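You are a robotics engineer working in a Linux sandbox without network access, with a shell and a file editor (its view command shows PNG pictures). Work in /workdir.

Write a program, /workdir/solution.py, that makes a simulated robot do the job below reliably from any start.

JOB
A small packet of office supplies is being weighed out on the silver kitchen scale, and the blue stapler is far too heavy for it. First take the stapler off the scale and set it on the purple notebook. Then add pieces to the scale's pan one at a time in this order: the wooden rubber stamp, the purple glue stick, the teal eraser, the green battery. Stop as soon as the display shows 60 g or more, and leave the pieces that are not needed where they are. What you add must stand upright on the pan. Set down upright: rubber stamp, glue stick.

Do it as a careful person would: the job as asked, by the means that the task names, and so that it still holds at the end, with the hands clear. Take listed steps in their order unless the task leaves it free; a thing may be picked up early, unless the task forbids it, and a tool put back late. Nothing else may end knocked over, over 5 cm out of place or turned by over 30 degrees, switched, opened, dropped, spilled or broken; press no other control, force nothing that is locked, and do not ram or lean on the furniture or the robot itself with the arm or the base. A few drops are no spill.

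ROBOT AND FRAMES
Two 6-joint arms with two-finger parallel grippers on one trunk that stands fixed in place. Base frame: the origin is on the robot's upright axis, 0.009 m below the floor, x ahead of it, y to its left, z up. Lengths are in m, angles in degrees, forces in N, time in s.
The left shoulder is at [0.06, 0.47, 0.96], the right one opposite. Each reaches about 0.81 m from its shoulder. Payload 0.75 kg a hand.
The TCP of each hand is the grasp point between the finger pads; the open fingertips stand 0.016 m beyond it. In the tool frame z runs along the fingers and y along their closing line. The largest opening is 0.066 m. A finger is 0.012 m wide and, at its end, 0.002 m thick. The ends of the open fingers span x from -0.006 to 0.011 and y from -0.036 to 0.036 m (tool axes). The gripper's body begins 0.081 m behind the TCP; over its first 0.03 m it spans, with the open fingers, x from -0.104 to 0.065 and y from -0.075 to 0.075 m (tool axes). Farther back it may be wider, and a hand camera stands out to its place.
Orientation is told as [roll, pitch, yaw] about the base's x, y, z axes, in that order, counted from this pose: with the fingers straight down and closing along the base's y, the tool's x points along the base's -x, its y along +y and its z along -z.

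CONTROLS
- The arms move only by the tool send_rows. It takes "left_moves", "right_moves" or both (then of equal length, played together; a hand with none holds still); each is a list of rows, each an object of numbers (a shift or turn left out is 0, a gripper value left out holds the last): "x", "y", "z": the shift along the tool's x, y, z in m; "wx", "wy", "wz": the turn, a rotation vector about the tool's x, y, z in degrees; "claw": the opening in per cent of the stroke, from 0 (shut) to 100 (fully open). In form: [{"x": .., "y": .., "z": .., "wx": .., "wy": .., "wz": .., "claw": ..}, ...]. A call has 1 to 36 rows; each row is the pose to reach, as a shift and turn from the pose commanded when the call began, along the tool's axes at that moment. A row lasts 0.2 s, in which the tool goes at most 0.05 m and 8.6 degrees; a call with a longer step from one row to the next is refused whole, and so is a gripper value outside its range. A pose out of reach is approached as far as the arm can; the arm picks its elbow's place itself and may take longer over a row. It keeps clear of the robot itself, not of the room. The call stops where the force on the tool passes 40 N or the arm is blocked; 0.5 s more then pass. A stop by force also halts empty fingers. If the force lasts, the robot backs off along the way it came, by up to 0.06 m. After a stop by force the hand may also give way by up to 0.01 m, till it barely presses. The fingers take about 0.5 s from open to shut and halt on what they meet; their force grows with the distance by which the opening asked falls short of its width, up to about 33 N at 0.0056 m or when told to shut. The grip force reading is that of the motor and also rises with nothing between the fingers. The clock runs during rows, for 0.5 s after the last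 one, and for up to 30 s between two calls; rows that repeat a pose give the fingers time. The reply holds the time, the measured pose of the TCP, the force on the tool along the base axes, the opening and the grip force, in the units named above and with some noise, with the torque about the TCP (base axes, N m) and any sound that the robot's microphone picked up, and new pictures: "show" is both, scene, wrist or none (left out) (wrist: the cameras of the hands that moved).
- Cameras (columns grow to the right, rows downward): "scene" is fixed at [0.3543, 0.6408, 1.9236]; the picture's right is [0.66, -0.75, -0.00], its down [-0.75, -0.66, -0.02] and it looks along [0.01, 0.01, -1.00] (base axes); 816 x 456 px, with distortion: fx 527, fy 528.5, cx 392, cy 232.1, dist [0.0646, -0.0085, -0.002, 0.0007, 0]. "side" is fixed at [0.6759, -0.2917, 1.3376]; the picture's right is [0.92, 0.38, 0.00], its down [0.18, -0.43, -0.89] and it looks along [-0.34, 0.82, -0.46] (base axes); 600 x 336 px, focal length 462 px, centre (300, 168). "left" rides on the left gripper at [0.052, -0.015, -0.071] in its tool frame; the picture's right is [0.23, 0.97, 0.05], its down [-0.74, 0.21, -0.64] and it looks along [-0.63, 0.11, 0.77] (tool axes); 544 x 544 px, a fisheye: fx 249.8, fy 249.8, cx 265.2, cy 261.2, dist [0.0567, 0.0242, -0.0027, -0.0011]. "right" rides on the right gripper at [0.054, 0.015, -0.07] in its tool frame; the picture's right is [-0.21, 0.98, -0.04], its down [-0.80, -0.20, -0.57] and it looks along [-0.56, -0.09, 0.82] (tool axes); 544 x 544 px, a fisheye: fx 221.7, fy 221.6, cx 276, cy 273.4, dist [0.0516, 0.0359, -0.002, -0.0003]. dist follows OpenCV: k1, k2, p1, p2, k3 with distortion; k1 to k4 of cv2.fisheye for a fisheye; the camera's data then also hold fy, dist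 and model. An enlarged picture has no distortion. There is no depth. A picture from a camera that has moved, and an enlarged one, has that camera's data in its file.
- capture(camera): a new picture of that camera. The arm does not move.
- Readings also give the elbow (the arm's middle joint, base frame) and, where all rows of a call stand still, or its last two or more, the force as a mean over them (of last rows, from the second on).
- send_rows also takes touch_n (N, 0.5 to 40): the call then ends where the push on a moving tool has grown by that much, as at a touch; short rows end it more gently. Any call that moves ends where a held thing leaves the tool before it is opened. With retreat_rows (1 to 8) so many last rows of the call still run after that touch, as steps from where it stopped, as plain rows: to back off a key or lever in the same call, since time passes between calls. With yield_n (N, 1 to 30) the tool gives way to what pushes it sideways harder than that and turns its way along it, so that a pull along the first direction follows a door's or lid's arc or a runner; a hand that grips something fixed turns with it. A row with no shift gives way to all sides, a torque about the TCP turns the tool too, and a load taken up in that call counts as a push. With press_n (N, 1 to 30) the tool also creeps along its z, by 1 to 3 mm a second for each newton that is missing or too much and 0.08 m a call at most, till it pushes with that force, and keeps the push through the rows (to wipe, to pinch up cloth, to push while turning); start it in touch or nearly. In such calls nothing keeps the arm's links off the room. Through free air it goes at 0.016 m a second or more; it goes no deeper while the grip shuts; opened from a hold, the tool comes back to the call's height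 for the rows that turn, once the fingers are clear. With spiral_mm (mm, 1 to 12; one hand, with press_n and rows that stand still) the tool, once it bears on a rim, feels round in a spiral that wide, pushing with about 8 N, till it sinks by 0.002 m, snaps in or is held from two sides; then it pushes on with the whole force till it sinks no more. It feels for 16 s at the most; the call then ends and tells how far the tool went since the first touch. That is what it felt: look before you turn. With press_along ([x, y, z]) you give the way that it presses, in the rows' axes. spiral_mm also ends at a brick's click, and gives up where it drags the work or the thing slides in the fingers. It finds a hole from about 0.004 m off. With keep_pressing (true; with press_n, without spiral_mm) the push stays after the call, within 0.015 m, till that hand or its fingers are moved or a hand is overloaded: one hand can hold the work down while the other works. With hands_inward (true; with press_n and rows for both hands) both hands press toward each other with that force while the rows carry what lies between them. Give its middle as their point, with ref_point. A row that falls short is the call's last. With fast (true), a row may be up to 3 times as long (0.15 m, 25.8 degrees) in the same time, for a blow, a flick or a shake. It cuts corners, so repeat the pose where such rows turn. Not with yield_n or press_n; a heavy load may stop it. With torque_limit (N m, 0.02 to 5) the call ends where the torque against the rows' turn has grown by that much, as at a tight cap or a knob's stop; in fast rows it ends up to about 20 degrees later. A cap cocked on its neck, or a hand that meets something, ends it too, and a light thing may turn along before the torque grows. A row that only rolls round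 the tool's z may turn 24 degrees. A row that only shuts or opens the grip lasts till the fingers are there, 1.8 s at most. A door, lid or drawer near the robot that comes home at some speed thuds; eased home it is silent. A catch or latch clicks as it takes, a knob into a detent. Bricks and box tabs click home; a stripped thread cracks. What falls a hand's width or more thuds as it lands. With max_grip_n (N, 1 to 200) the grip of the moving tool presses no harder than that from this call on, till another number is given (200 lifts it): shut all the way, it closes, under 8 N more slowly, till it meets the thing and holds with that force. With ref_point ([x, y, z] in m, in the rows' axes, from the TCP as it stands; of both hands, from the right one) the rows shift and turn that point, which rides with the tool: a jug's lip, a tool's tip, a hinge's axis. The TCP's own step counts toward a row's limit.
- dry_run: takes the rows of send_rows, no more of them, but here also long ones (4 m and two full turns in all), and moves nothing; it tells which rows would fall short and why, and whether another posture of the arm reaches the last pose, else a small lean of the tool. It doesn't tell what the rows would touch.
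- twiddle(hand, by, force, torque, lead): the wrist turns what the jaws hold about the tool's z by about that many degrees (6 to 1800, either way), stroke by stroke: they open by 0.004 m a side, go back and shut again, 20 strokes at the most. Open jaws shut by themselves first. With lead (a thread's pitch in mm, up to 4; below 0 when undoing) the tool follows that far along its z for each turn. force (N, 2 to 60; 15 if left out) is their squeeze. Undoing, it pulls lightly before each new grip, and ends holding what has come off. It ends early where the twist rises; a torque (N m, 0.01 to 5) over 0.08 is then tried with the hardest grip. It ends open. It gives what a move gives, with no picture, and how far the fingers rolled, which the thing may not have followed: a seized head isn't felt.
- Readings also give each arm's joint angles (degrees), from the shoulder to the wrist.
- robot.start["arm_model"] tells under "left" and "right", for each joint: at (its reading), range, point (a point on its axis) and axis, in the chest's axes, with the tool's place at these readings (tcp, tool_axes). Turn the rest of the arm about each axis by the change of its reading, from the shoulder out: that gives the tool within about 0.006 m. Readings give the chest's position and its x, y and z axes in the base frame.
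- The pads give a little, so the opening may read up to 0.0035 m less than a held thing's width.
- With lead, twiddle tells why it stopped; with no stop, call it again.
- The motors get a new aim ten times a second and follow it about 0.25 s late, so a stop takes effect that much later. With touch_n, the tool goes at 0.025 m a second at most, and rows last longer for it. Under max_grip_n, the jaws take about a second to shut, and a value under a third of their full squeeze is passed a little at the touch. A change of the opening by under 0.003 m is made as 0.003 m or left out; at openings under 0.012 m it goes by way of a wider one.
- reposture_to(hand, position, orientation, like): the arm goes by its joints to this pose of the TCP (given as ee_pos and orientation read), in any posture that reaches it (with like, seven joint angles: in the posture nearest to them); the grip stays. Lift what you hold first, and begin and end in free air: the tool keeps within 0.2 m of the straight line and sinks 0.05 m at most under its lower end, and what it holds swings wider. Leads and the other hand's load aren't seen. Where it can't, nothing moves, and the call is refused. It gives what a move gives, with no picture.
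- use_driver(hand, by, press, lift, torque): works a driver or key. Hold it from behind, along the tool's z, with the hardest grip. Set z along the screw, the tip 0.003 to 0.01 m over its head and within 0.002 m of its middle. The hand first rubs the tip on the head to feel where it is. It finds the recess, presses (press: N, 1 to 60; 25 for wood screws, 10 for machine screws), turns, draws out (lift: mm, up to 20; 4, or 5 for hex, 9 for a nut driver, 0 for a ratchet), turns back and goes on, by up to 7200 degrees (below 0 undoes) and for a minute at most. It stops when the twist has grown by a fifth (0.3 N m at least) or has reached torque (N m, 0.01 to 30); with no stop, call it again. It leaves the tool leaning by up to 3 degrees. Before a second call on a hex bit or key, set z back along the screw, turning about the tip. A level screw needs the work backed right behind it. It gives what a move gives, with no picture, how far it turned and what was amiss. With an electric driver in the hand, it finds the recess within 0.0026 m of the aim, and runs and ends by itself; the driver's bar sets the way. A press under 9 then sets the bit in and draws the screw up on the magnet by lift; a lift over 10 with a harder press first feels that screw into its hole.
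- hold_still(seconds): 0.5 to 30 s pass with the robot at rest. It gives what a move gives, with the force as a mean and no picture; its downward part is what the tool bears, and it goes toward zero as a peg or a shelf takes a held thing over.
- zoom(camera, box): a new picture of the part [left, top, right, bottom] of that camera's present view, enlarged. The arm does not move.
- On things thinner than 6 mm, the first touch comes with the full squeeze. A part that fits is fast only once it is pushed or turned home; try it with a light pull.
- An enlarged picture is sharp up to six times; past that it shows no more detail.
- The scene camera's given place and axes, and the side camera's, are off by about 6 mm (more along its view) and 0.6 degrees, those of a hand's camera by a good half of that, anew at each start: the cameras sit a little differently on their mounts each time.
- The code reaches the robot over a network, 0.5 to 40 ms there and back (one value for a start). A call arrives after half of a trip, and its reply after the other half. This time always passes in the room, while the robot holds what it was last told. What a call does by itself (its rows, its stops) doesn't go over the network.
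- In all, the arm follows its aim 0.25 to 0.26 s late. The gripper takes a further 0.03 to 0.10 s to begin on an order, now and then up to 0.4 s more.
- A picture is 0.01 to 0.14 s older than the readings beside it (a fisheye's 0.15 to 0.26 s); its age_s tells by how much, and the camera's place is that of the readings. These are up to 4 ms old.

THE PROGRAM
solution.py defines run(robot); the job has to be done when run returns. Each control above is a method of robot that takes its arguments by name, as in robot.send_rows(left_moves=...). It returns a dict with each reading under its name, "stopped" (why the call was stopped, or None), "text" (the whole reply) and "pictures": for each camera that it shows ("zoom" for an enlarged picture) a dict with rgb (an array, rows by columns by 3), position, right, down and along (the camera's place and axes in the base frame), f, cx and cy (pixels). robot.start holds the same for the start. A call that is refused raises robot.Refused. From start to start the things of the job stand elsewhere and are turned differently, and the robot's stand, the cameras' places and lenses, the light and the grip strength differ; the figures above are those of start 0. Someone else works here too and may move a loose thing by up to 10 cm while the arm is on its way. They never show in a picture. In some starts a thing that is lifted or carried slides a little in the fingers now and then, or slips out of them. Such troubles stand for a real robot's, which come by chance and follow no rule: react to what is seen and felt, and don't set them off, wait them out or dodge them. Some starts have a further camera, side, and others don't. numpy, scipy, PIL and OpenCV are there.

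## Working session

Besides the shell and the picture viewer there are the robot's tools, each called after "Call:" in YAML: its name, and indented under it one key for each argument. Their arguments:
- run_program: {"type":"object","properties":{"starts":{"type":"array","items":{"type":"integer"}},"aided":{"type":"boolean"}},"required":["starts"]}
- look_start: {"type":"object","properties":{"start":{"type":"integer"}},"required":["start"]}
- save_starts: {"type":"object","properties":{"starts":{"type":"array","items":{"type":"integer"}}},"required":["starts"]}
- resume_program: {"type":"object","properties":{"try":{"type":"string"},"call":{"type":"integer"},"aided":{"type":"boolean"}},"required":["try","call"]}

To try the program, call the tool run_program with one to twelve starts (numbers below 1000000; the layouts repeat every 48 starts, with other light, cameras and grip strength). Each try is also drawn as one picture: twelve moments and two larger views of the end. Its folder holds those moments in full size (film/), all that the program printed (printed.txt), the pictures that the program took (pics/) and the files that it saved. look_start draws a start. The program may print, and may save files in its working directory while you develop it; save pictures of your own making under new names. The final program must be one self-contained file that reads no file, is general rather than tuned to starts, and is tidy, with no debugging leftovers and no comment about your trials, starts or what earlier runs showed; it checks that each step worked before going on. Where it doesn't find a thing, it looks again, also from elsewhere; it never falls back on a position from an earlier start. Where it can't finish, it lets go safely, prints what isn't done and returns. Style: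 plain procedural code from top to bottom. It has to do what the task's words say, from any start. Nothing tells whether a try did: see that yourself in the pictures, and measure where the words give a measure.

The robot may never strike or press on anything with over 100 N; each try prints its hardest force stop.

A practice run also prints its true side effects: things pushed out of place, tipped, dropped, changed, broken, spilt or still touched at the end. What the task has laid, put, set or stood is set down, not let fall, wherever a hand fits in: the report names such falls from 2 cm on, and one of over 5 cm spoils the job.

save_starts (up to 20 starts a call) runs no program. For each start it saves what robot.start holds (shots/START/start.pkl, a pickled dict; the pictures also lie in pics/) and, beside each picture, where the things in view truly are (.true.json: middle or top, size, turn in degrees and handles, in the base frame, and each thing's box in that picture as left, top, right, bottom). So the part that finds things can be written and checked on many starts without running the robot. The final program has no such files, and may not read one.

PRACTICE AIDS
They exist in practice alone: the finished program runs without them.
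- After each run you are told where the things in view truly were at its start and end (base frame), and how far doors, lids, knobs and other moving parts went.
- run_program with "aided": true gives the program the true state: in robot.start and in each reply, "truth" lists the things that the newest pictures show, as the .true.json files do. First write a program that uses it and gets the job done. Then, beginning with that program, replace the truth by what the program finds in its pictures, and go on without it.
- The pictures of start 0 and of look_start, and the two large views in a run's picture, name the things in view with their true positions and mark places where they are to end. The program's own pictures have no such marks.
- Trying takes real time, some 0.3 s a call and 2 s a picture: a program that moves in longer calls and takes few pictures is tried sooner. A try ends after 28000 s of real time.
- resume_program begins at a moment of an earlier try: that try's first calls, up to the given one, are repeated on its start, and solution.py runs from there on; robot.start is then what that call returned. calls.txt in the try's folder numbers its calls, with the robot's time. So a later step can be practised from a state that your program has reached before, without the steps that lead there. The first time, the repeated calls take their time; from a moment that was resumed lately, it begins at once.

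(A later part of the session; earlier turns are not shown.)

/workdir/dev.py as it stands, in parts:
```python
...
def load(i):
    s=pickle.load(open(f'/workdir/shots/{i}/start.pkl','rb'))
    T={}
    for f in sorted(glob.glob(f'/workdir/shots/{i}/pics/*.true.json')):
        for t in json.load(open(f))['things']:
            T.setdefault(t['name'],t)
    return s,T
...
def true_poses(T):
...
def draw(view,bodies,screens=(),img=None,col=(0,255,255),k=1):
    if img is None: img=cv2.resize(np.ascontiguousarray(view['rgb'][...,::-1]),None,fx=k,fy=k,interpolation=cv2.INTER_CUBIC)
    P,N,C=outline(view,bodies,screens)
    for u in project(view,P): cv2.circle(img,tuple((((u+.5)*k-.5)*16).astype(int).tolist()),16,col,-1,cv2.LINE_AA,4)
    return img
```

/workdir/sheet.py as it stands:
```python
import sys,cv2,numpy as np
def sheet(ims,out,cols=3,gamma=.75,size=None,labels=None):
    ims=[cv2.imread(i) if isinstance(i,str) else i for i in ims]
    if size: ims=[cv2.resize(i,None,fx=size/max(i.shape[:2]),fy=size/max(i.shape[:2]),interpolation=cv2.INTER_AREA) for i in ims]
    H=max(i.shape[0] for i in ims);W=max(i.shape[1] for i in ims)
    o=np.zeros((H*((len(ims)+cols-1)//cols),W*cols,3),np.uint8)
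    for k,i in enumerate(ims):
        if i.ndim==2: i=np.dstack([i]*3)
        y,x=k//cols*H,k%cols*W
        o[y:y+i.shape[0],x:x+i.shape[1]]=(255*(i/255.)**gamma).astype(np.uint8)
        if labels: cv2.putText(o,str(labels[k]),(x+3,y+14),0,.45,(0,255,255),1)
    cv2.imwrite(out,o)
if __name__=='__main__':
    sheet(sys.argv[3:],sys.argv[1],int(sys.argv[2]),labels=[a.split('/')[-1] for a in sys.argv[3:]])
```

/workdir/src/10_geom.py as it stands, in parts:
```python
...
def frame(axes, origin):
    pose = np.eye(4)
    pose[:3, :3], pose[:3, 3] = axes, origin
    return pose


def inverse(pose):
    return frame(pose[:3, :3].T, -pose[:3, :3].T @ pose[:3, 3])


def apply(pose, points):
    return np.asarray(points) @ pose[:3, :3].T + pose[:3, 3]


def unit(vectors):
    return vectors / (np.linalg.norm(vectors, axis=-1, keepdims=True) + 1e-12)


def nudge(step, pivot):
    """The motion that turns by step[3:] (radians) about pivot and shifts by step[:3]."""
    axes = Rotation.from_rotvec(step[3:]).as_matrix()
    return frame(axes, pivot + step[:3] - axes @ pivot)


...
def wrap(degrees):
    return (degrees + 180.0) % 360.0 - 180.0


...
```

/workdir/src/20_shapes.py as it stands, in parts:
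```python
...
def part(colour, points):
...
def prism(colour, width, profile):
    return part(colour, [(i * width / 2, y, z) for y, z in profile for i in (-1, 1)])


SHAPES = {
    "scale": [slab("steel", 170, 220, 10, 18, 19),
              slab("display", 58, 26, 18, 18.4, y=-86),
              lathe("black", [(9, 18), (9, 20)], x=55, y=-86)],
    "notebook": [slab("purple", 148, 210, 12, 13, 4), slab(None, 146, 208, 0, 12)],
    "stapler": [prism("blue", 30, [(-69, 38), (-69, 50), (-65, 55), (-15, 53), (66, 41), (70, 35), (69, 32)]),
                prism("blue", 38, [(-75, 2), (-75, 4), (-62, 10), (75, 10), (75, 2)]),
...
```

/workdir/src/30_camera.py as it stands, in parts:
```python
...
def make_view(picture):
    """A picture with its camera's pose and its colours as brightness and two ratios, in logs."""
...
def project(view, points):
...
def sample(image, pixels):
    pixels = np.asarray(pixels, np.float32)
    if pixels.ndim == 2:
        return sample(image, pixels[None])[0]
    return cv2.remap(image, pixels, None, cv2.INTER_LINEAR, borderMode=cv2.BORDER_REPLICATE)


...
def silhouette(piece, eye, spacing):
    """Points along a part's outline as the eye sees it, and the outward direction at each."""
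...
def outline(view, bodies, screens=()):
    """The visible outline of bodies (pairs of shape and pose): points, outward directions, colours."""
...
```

View /workdir/tmp/a.png

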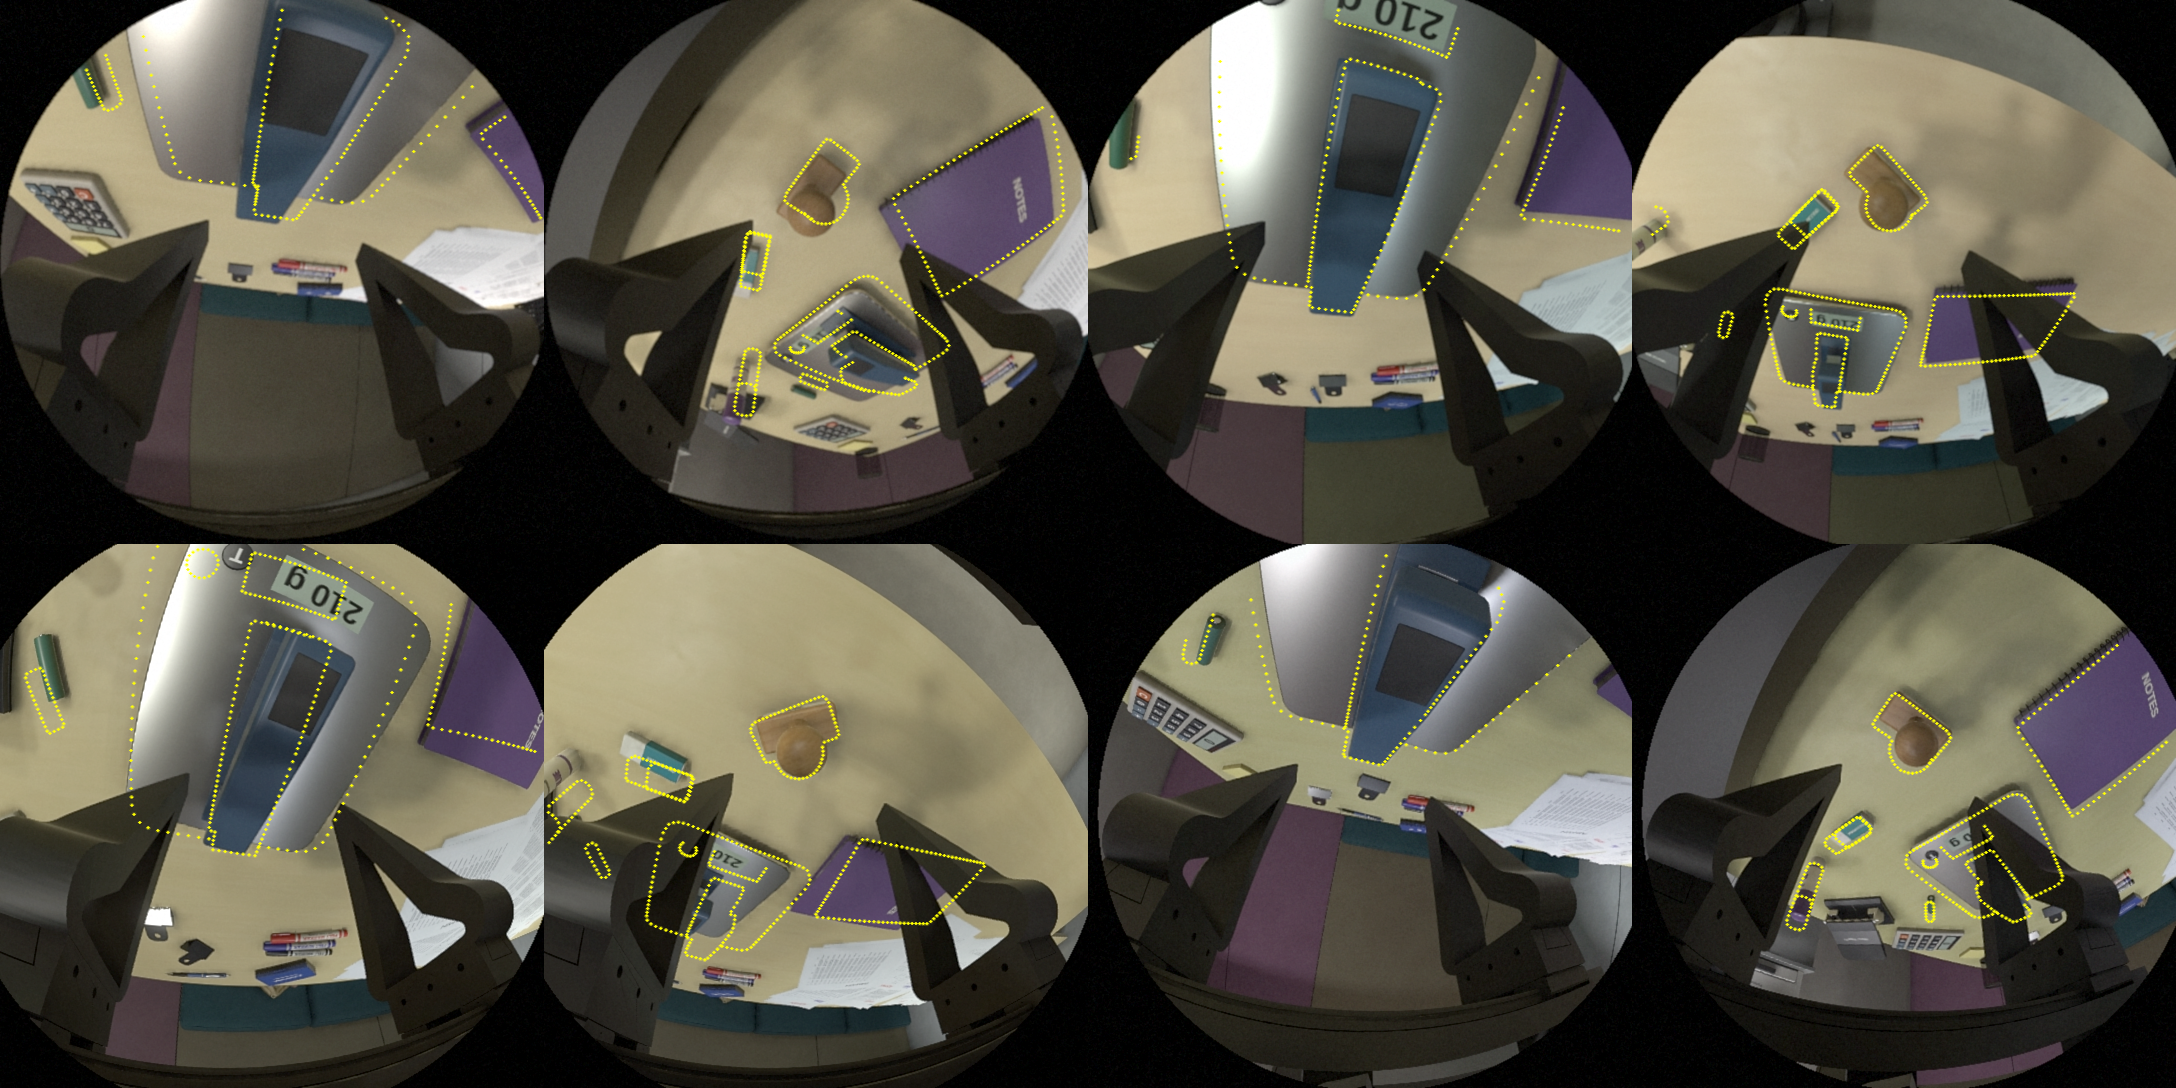

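```bash
cd /workdir; python - <<'E'
import re
s=open('src/20_shapes.py').read()
a=s.index('    "stapler": ['); b=s.index('    "stamp"')
s=s[:a]+'''    "stapler": [prism("blue", 30, [(-69, 35), (-70, 50), (-65, 55.5), (-27, 55.5), (64, 42), (69, 39), (68, 35)]),
                prism("blue", 38, [(-75, 0), (-75, 3), (-63, 9), (75, 10), (75, 0)]),
                prism(None, 20, [(-63, 21), (-63, 35), (66, 35), (66, 21)]),
                prism(None, 29, [(35, 10), (55, 32), (73, 32), (74, 10)])],
'''+s[b:]
open('src/20_shapes.py','w').write(s)
E
cat > an6.py <<'E'
from dev import *
def stats(v,TP,rad):
    B=[(SHAPES[k],P) for k,P in TP.items()]
    P,N,C=outline(v,B)
    if len(P)<100: return None
    u=project(v,P); n=unit(project(v,P+N*1e-4)-u); F=v['colours']*np.float32([.3,1,1])
    best=max(((np.minimum(np.linalg.norm(sample(F,u+[x,y]-1.5*n)-sample(F,u+[x,y]+1.5*n),axis=1),.5).mean(),x,y) for x in range(-rad,rad+1) for y in range(-rad,rad+1)))
    u=u+best[1:]; ins=sample(v['colours'],u-3*n); out=sample(v['colours'],u+7*n)
    tab=out[(C=='purple')|(C=='steel')]; tab=np.median(tab[tab[:,0]>np.median(tab[:,0])],0)
    R={'table':tab}
    for c in set(C):
        if c in('black',): continue
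        x=ins[C==c]; R[c]=np.median(x,0)
        if c not in('steel','display','white'):
            s=np.linalg.norm(x[:,1:],axis=1); R[c]=np.median(x[s>=np.percentile(s,40)],0)
    return R
COL={'table':(0,200,200),'purple':(200,0,160),'blue':(255,60,0),'wood':(0,110,220),'teal':(190,190,0),'green':(0,150,0),'steel':(90,90,90),'display':(120,255,120),'white':(200,200,255)}
img=np.full((900,1800,3),255,np.uint8)
for o in(450,1350):
    for g in np.arange(-1,1.01,.25): cv2.line(img,(int(o+g*400),0),(int(o+g*400),900),(230,230,230) if g else(0,0,0)); cv2.line(img,(0,int(450+g*400)),(1800,int(450+g*400)),(230,230,230) if g else(0,0,0))
A=[]
for i in range(60):
    s,T=load(i); v=make_view(s['pictures']['scene']); R=stats(v,true_poses(T),16)
    if 'steel' not in R: continue
    A.append(R)
    for c,x in R.items():
        cv2.circle(img,(int(450+400*x[1]),int(450-400*x[2])),4,COL[c],-1)
        y=x-R['steel']; cv2.circle(img,(int(1350+400*y[1]),int(450-400*y[2])),4,COL[c],-1)
for c in COL: print(c,np.median([R[c]-np.r_[R['table'][0],R['steel'][1:]] for R in A if c in R],0),np.percentile([R[c][0]-R['table'][0] for R in A if c in R],[5,95]))
cv2.imwrite('tmp/a.png',img)
E
python an6.py
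```

```text
table [ 0.     0.067 -0.24 ] [0. 0.]
purple [-0.554  0.198  0.433] [-0.692 -0.344]
blue [-0.814 -0.23   0.206] [-1.039 -0.575]
wood [-0.589  0.26  -0.394] [-0.846 -0.365]
teal [-0.505 -0.449  0.002] [-1.127 -0.195]
green [-0.662 -0.293 -0.158] [-1.341 -0.42 ]
steel [-0.124  0.     0.   ] [-0.433  0.51 ]
display [-0.262 -0.076 -0.052] [-0.623  0.11 ]
white [-0.434  0.011 -0.027] [-1.082 -0.182]
```

View /workdir/tmp/a.png

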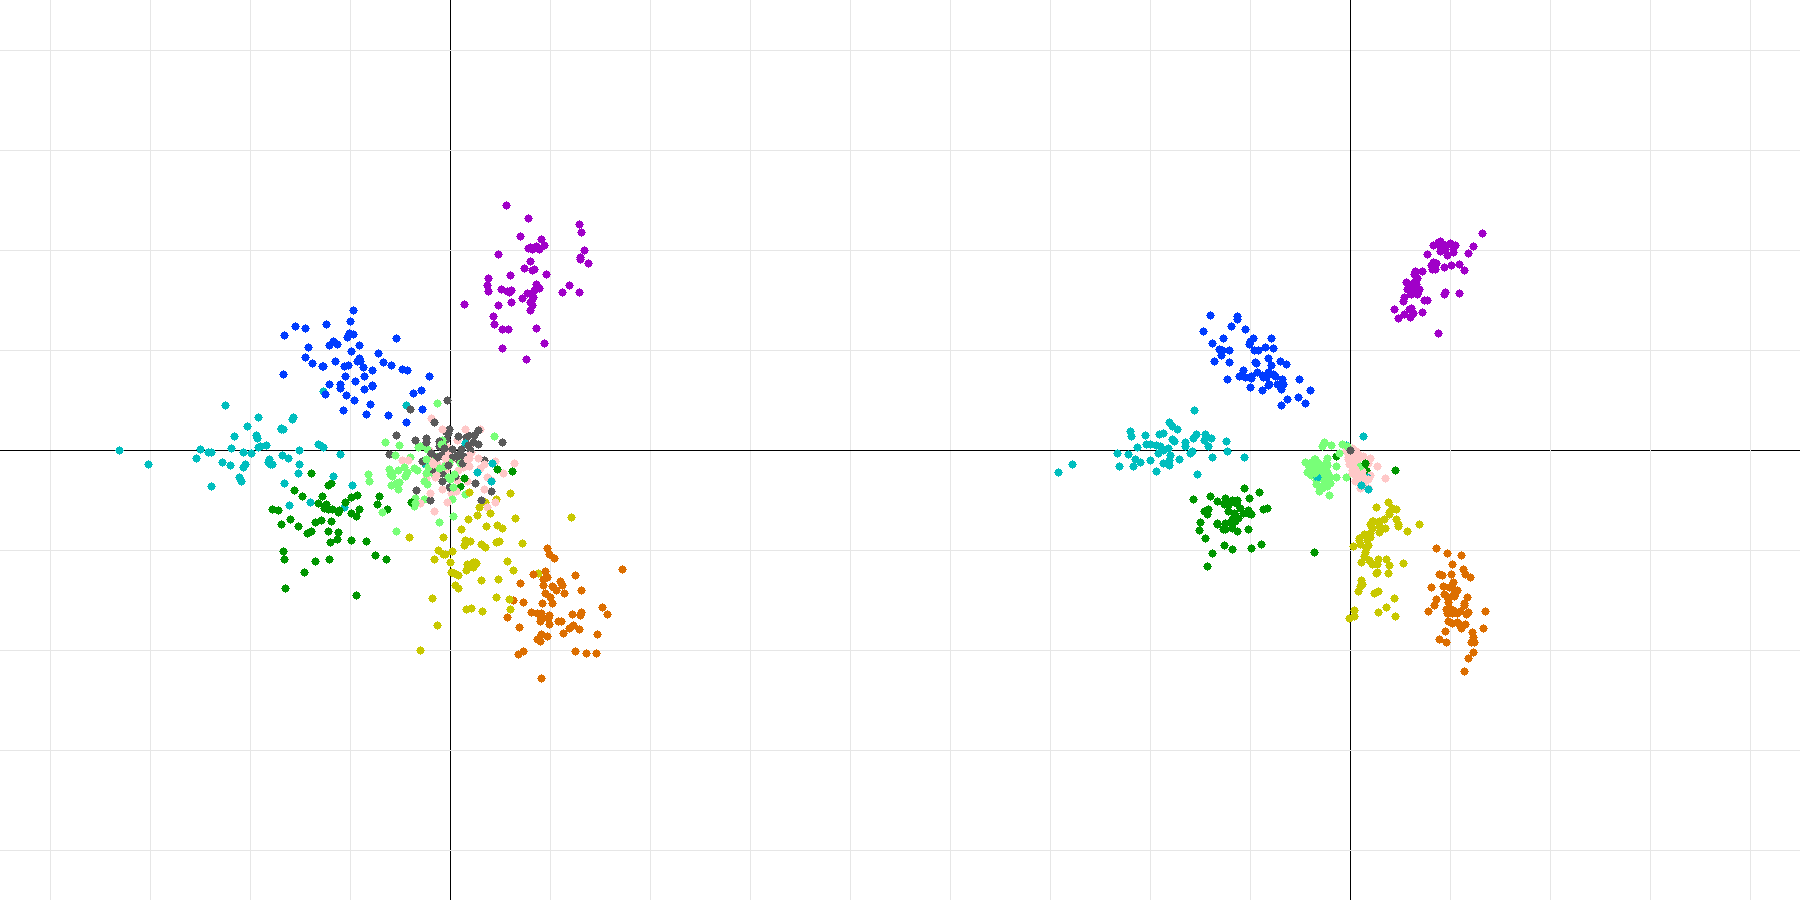

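```bash
cd /workdir; cat > src/40_fit.py <<'E'
# ---------------------------------------------------------------- colours and outline fitting


def ramp(values, low, high):
    return np.clip((values - low) / (high - low), 0, 1).astype(np.float32)


def commonest(colours):
    """The colour in the densest cluster of hues."""
    colours = colours[::max(1, len(colours) // 600)]
    close = np.linalg.norm(colours[:, None, 1:] - colours[None, :, 1:], axis=2) < 0.05
    return np.median(colours[close[close.sum(1).argmax()]], 0)


def classify(view, desk, grey):
    """Gives the view a soft mask for each colour, from how desk and neutral grey look in it."""
    light = view["colours"][..., 0] - desk[0]
    red, blue = np.moveaxis(cv2.GaussianBlur(view["colours"], (0, 0), 0.6)[..., 1:] - grey[1:], -1, 0)
    desk_red, desk_blue = desk[1:] - grey[1:]
    hue, strength = np.degrees(np.arctan2(blue, red)), np.hypot(red, blue)
    off_desk = np.hypot(red - desk_red, blue - desk_blue)
    masks = {name: ramp(np.abs(wrap(hue - middle)), width + 8, width - 4) * ramp(strength, 0.5 * least, 1.2 * least)
             for name, middle, width, least in [("purple", 60, 30, 0.17), ("blue", 137, 25, 0.11),
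                                                ("teal", 180, 14, 0.2), ("green", 214, 20, 0.18),
                                                ("wood", -54, 24, 0.25), ("display", 214, 35, 0.05)]}
    masks["wood"] *= ramp(red - desk_red - 0.3 * (blue - desk_blue), 0.05, 0.13)
    masks["steel"] = masks["white"] = ramp(off_desk / (strength + off_desk + 1e-6), 0.4, 0.65) * ramp(strength, 0.2, 0.12)
    masks["black"] = ramp(light, -0.6, -1.0)
    masks["desk"] = ramp(off_desk / (strength + off_desk + 1e-6), 0.5, 0.38) * ramp(off_desk, 0.25, 0.17) * ramp(light, -1.2, -0.9)
    view.update(masks=masks, desk=desk, grey=grey, blurred={})


def mask_at(view, colours, pixels, blur=0):
    """The mask of each point's own colour at its pixels (points run along the first axis)."""
    values = np.zeros(pixels.shape[:-1], np.float32)
    for colour in set(colours):
        if (colour, blur) not in view["blurred"]:
            mask = view["masks"][colour]
            view["blurred"][colour, blur] = cv2.GaussianBlur(mask, (0, 0), blur) if blur else mask
        values[colours == colour] = sample(view["blurred"][colour, blur], pixels[colours == colour])
    return values


def picture_motion(view, points, outward, pivot):
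    """Pixels of outline points, their normals, and how they move with a shift and a turn about pivot."""
    pixels = project(view, points)
    by_shift = np.stack([(project(view, points + 1e-5 * axis) - pixels) / 1e-5 for axis in np.eye(3)], -1)
    by_turn = np.cross((points - pivot)[:, None], by_shift)
    tangent = unit(np.einsum("nij,nj->ni", by_shift, np.cross(points - view["pose"][:3, 3], outward)))
    return pixels, tangent[:, ::-1] * [1, -1], np.concatenate([by_shift, by_turn], -1)


def find_edges(view, pixels, normals, colours, reach):
    """The distance along each normal to the nearest clear edge of that colour, and how clear it is."""
    steps = np.arange(-reach - 3, reach + 4)
    lines = pixels[:, None] + normals[:, None] * steps[:, None]
    rgb = ndimage.gaussian_filter1d(sample(view["rgb"], lines).astype(float), 0.7, axis=1)
    mask = mask_at(view, colours, lines)
    change = rgb[:, 2:] - rgb[:, :-2]
    slope = np.linalg.norm(change - 0.5 * change.mean(2, keepdims=True), axis=2)[:, 1:-1]
    slope /= rgb.mean((1, 2))[:, None] + 10
    step = np.clip((mask[:, :-6] + mask[:, 1:-5] - mask[:, 5:-1] - mask[:, 6:]) / 2, 0, 1)
    before, here, after = slope[:, :-2], slope[:, 1:-1], slope[:, 2:]
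    clear = (here >= before) * (here >= after) * here / (here + 0.06) * ramp(step, 0.05, 0.5)
    best = (clear * (1 - 0.35 * np.abs(steps[3:-3]) / reach)).argmax(1)
    at = np.arange(len(best)), best
    fine = (after[at] - before[at]) / (4 * here[at] - 2 * after[at] - 2 * before[at] + 1e-9)
    return best - reach + np.clip(fine, -0.5, 0.5), clear[at]


def search(view, bodies, screens, pivot, spread):
    """A wide random search for the motion (in units of spread) that lays the outlines on their colours."""
    points, outward, colours = outline(view, bodies, screens)
    if len(points) < 8:
        return np.zeros(6)
    pixels, normals, motion = picture_motion(view, points, outward, pivot)
    motion = motion @ spread
    random = np.random.default_rng(0)
    mean, root = np.zeros(6), np.eye(6) * 1.3
    for blur in (8, 8, 4, 4, 2, 2):
        tries = mean + random.normal(size=(400, 6)) @ root.T
        moved = pixels[:, None] + np.swapaxes(motion @ tries.T, 1, 2)
        gap = normals[:, None] * (blur + 1)
        contrast = mask_at(view, colours, moved - gap, blur) - mask_at(view, colours, moved + gap, blur)
        best = tries[np.argsort(0.003 * (tries ** 2).sum(1) - contrast.mean(0))[:40]]
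        mean, root = best.mean(0), np.linalg.cholesky(np.cov(best.T) * 1.5 + 1e-4 * np.eye(6))
    return mean


def fit(view, bodies, screens, pivot, spread, wide=False):
    """The common motion of the bodies that lays their outlines on the picture's edges.

    The columns of spread are the motions (shift, then turn about pivot) that count as one standard deviation.
    """
    amount = search(view, bodies, screens, pivot, spread) if wide else np.zeros(6)
    for reach in (10, 6, 4, 3):
        move = nudge(spread @ amount, pivot)
        points, outward, colours = outline(view, [(shape, move @ pose) for shape, pose in bodies], screens)
        if len(points) < 8:
            break
        pixels, normals, motion = picture_motion(view, points, outward, apply(move, pivot))
        distance, clear = find_edges(view, pixels, normals, colours, reach)
        rows = np.einsum("ni,nij->nj", normals, motion) @ spread
        change = np.zeros(6)
        for width in (reach, reach / 2, reach / 3, reach / 3):
            weights = clear / (1 + ((distance - rows @ change) / width) ** 2) ** 2 / 4
            change = np.linalg.solve(rows.T * weights @ rows + np.eye(6), rows.T @ (weights * distance) - amount)
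        amount += change
    return nudge(spread @ amount, pivot)


def agreement(view, bodies, screens=(), slack=0.001):
    """The share of the visible outline that lies on an edge of its colour, and the number of points."""
    points, outward, colours = outline(view, bodies, screens)
    sure = colours != "white"
    if sure.sum() < 6:
        return 0.0, 0
    pixels, normals, _ = picture_motion(view, points, outward, np.zeros(3))
    allowed = np.clip(slack * view["f"] / np.linalg.norm(points - view["pose"][:3, 3], axis=1), 0.5, 4) + 0.8
    distance, clear = find_edges(view, pixels, normals, colours, int(allowed.max()) + 2)
    return float(((np.abs(distance) < allowed) & (clear > 0.2))[sure].mean()), int(sure.sum())


def spread_of(shift_mm, turn_degrees, axes=np.eye(3)):
    sizes = np.r_[np.ones(3) * shift_mm / 1000, np.radians(np.ones(3) * turn_degrees)]
    return np.kron(np.eye(2), axes) * sizes


E
cat > an7.py <<'E'
from dev import *
ims=[]
for i,h in [(1,'right'),(3,'left'),(5,'right'),(9,'left'),(11,'right'),(19,'right')]:
    s,T=load(i); v=make_view(s['pictures'][h])
    tool=frame(Rotation.from_euler('xyz',s[h+'_orientation'],degrees=True).as_matrix()@np.diag([-1.,1,-1]),s[h+'_ee_pos'])
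    F=[part('black',[(x,sg*y,z) for x,y,z in [(-4,33,16),(4,33,16),(-4,35,16),(4,35,16),(-20,38,-40),(20,38,-40),(-20,54,-40),(20,54,-40)]]) for sg in(1,-1)]
    ims.append(draw(v,[(F,tool)]))
sheet(ims,'tmp/a.png',3,.5)
C={h:[] for h in('left','right')}
for i in range(60):
    s,T=load(i)
    for h in C:
        v=make_view(s['pictures'][h]);tool=frame(Rotation.from_euler('xyz',s[h+'_orientation'],degrees=True).as_matrix()@np.diag([-1.,1,-1]),s[h+'_ee_pos'])
        M=inverse(tool)@v['pose']; g=cv2.GaussianBlur(v['rgb'].mean(2),(0,0),1); yy,xx=np.nonzero(g>25)
        C[h].append(np.r_[M[:3,3],M[:3,2],v['f'],np.percentile(np.hypot(xx-v['cx'],yy-v['cy']),99.9)/v['f']])
for h in C: print(h,np.min(C[h],0),np.max(C[h],0),np.std(C[h],0))
E
python an7.py
```

```text
left [  0.044  -0.02   -0.073  -0.654   0.082   0.745 214.4     1.131] [  0.058  -0.008  -0.065  -0.519   0.235   0.838 256.      1.3  ] [ 0.003  0.003  0.002  0.04   0.042  0.029 11.03   0.035]
right [  0.042   0.007  -0.074  -0.639  -0.219   0.748 218.5     1.156] [  0.058   0.02   -0.068  -0.493  -0.084   0.853 259.9     1.289] [0.003 0.004 0.002 0.041 0.036 0.03  9.291 0.03 ]
```

View /workdir/tmp/a.png

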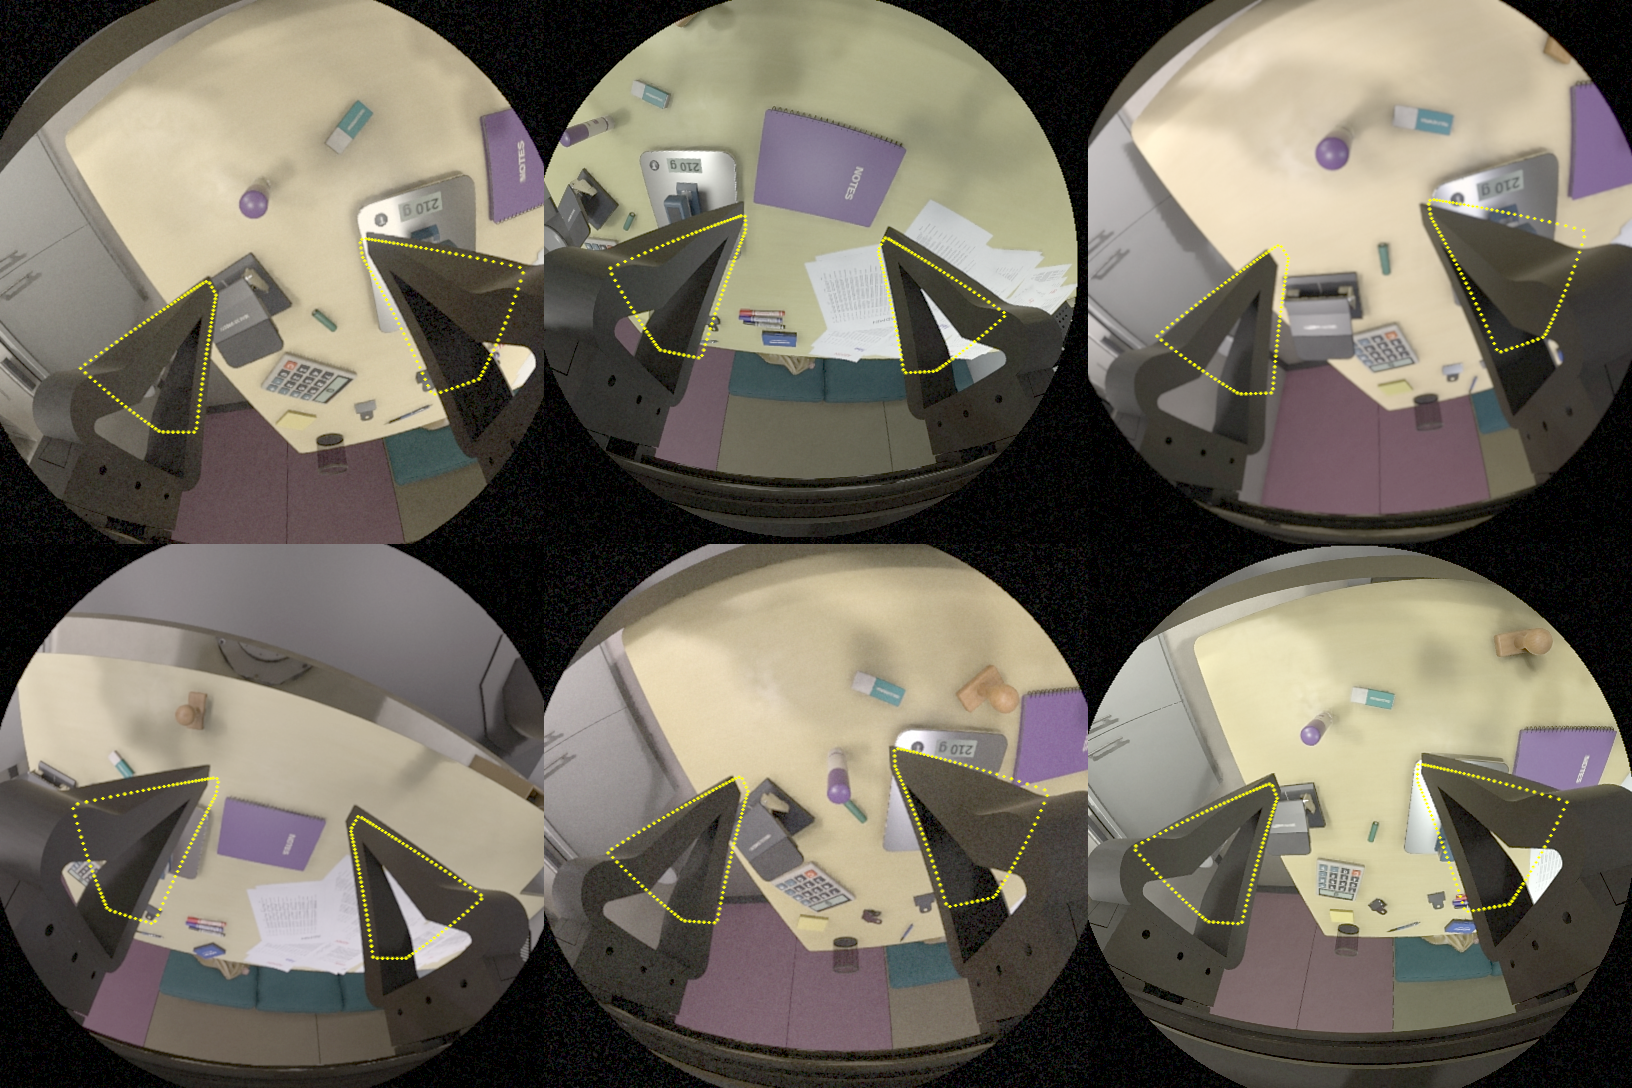

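```bash
cd /workdir; cat > an8.py <<'E'
from dev import *
V=[]
for i in range(60):
    s,T=load(i)
    for h in('left','right'):
        v=make_view(s['pictures'][h]);tool=frame(Rotation.from_euler('xyz',s[h+'_orientation'],degrees=True).as_matrix()@np.diag([-1.,1,-1]),s[h+'_ee_pos'])
        v['pose']=inverse(tool)@v['pose']
        c=v['colours'][100:300,150:400].reshape(-1,3); d=commonest(c[c[:,0]>np.median(c[:,0])])
        if d[2]>-.1 or d[0]<4.6: continue
        classify(v,d,np.zeros(3)); v['masks']={'black':v['masks']['black']}; del v['colours']; v['id']=(i,h); V.append(v)
def F(p):
    a0,a1,yi,yo,zt,b0,b1,byi,c0,c1,byo=p
    return [part('black',[(x,sg*y,z) for x,y,z in [(a0,yi,zt),(a1,yi,zt),(a0,yo,zt),(a1,yo,zt),(b0,byi,-25),(b1,byi,-25),(c0,byo,-25),(c1,byo,-25)]]) for sg in(1,-1)]+[part(None,[(x,sg*y,z) for x in(-30,26) for y in(32,56) for z in(-22,-60)]) for sg in (1,-1)]
p0=np.array([-5,5,33,35,16,-16,16,36,-16,16,49.]); p=p0.copy(); I=np.eye(4)
print(len(V))
for it in range(4):
    M=[fit(v,[(F(p),I)],[],v['pose'][:3,3],spread_of(3,.3),True) for v in V]
    A=np.diag(1/np.array([3,3,1,1,1,4,4,4,4,4,4.])**2)*30; b=A@(p0-p); sh=[F(p+.3*e) for e in np.eye(11)]; f0=F(p)
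    for v,m in zip(V,M):
        m=m.copy(); 
        P,N,C=outline(v,[(f0,m)]); u,n,J=picture_motion(v,P,N,np.zeros(3)); d,c=find_edges(v,u,n,C,4); w=c/(1+(d/1.5)**2)**2
        mean=np.mean([apply(k,x['pose'][:3,3])-x['pose'][:3,3] for k,x in zip(M,V) if x['id'][1]==v['id'][1]],0)
        d=d+np.einsum('ni,nij->nj',n,J)[:,:3]@mean
        G=[]
        e=apply(inverse(m),v['pose'][:3,3])
        for f in sh:
            P2,N2=[np.vstack(x) for x in zip(*[silhouette(q,e,1e-4) for q in f[:2]])]
            hs=[cv2.convexHull(((lambda r:r[:,:2]/r[:,2:])(apply(inverse(v['pose'])@m,q['points']))*v['f']).astype(np.float32)) for q in f[:2]]
            r=apply(inverse(v['pose']),P); r=r[:,:2]/r[:,2:]*v['f']
            G.append([max(cv2.pointPolygonTest(h,(float(x),float(y)),True) for h in hs)/.3 for x,y in r])
        G=np.array(G).T; A+=G.T*w@G; b+=G.T@(w*d)
    p=p+np.linalg.solve(A,b); off=np.array([apply(inverse(v['pose']),apply(m,v['pose'][:3,3])) for m,v in zip(M,V)])*1000
    print(p.round(1),off.mean(0),off.std(0),np.percentile([agreement(v,[(f0,m)],slack=0)[0] for v,m in zip(V,M)],[0,10,50]))
sheet([draw(v,[(F(p),m)])[150:450] for v,m in list(zip(V,M))[:9]],'tmp/a.png',3,.5)
E
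time python an8.py
```

```text
111
[ -1.8   7.8  32.6  34.4  15.7 -15.2  16.   36.2 -16.   17.3  49.8] [-0.585 -2.032 -0.829] [2.268 2.274 3.828] [0.433 0.688 0.903]
[ -1.3   8.3  32.5  34.3  15.5 -15.3  16.   36.3 -16.   17.5  49.3] [-0.573 -0.147 -0.165] [2.148 2.281 3.942] [0.521 0.699 0.945]
[ -1.1   8.4  32.5  34.4  15.3 -15.4  16.   36.4 -16.   17.7  48.8] [-0.564  0.069 -0.072] [2.145 2.279 3.956] [0.541 0.725 0.941]
[ -1.1   8.5  32.5  34.3  15.3 -15.5  16.   36.4 -16.   17.7  48.6] [-0.561  0.1   -0.058] [2.143 2.274 3.953] [0.548 0.725 0.944]
real	0m16.883s
user	0m15.932s
sys	0m0.879s
```

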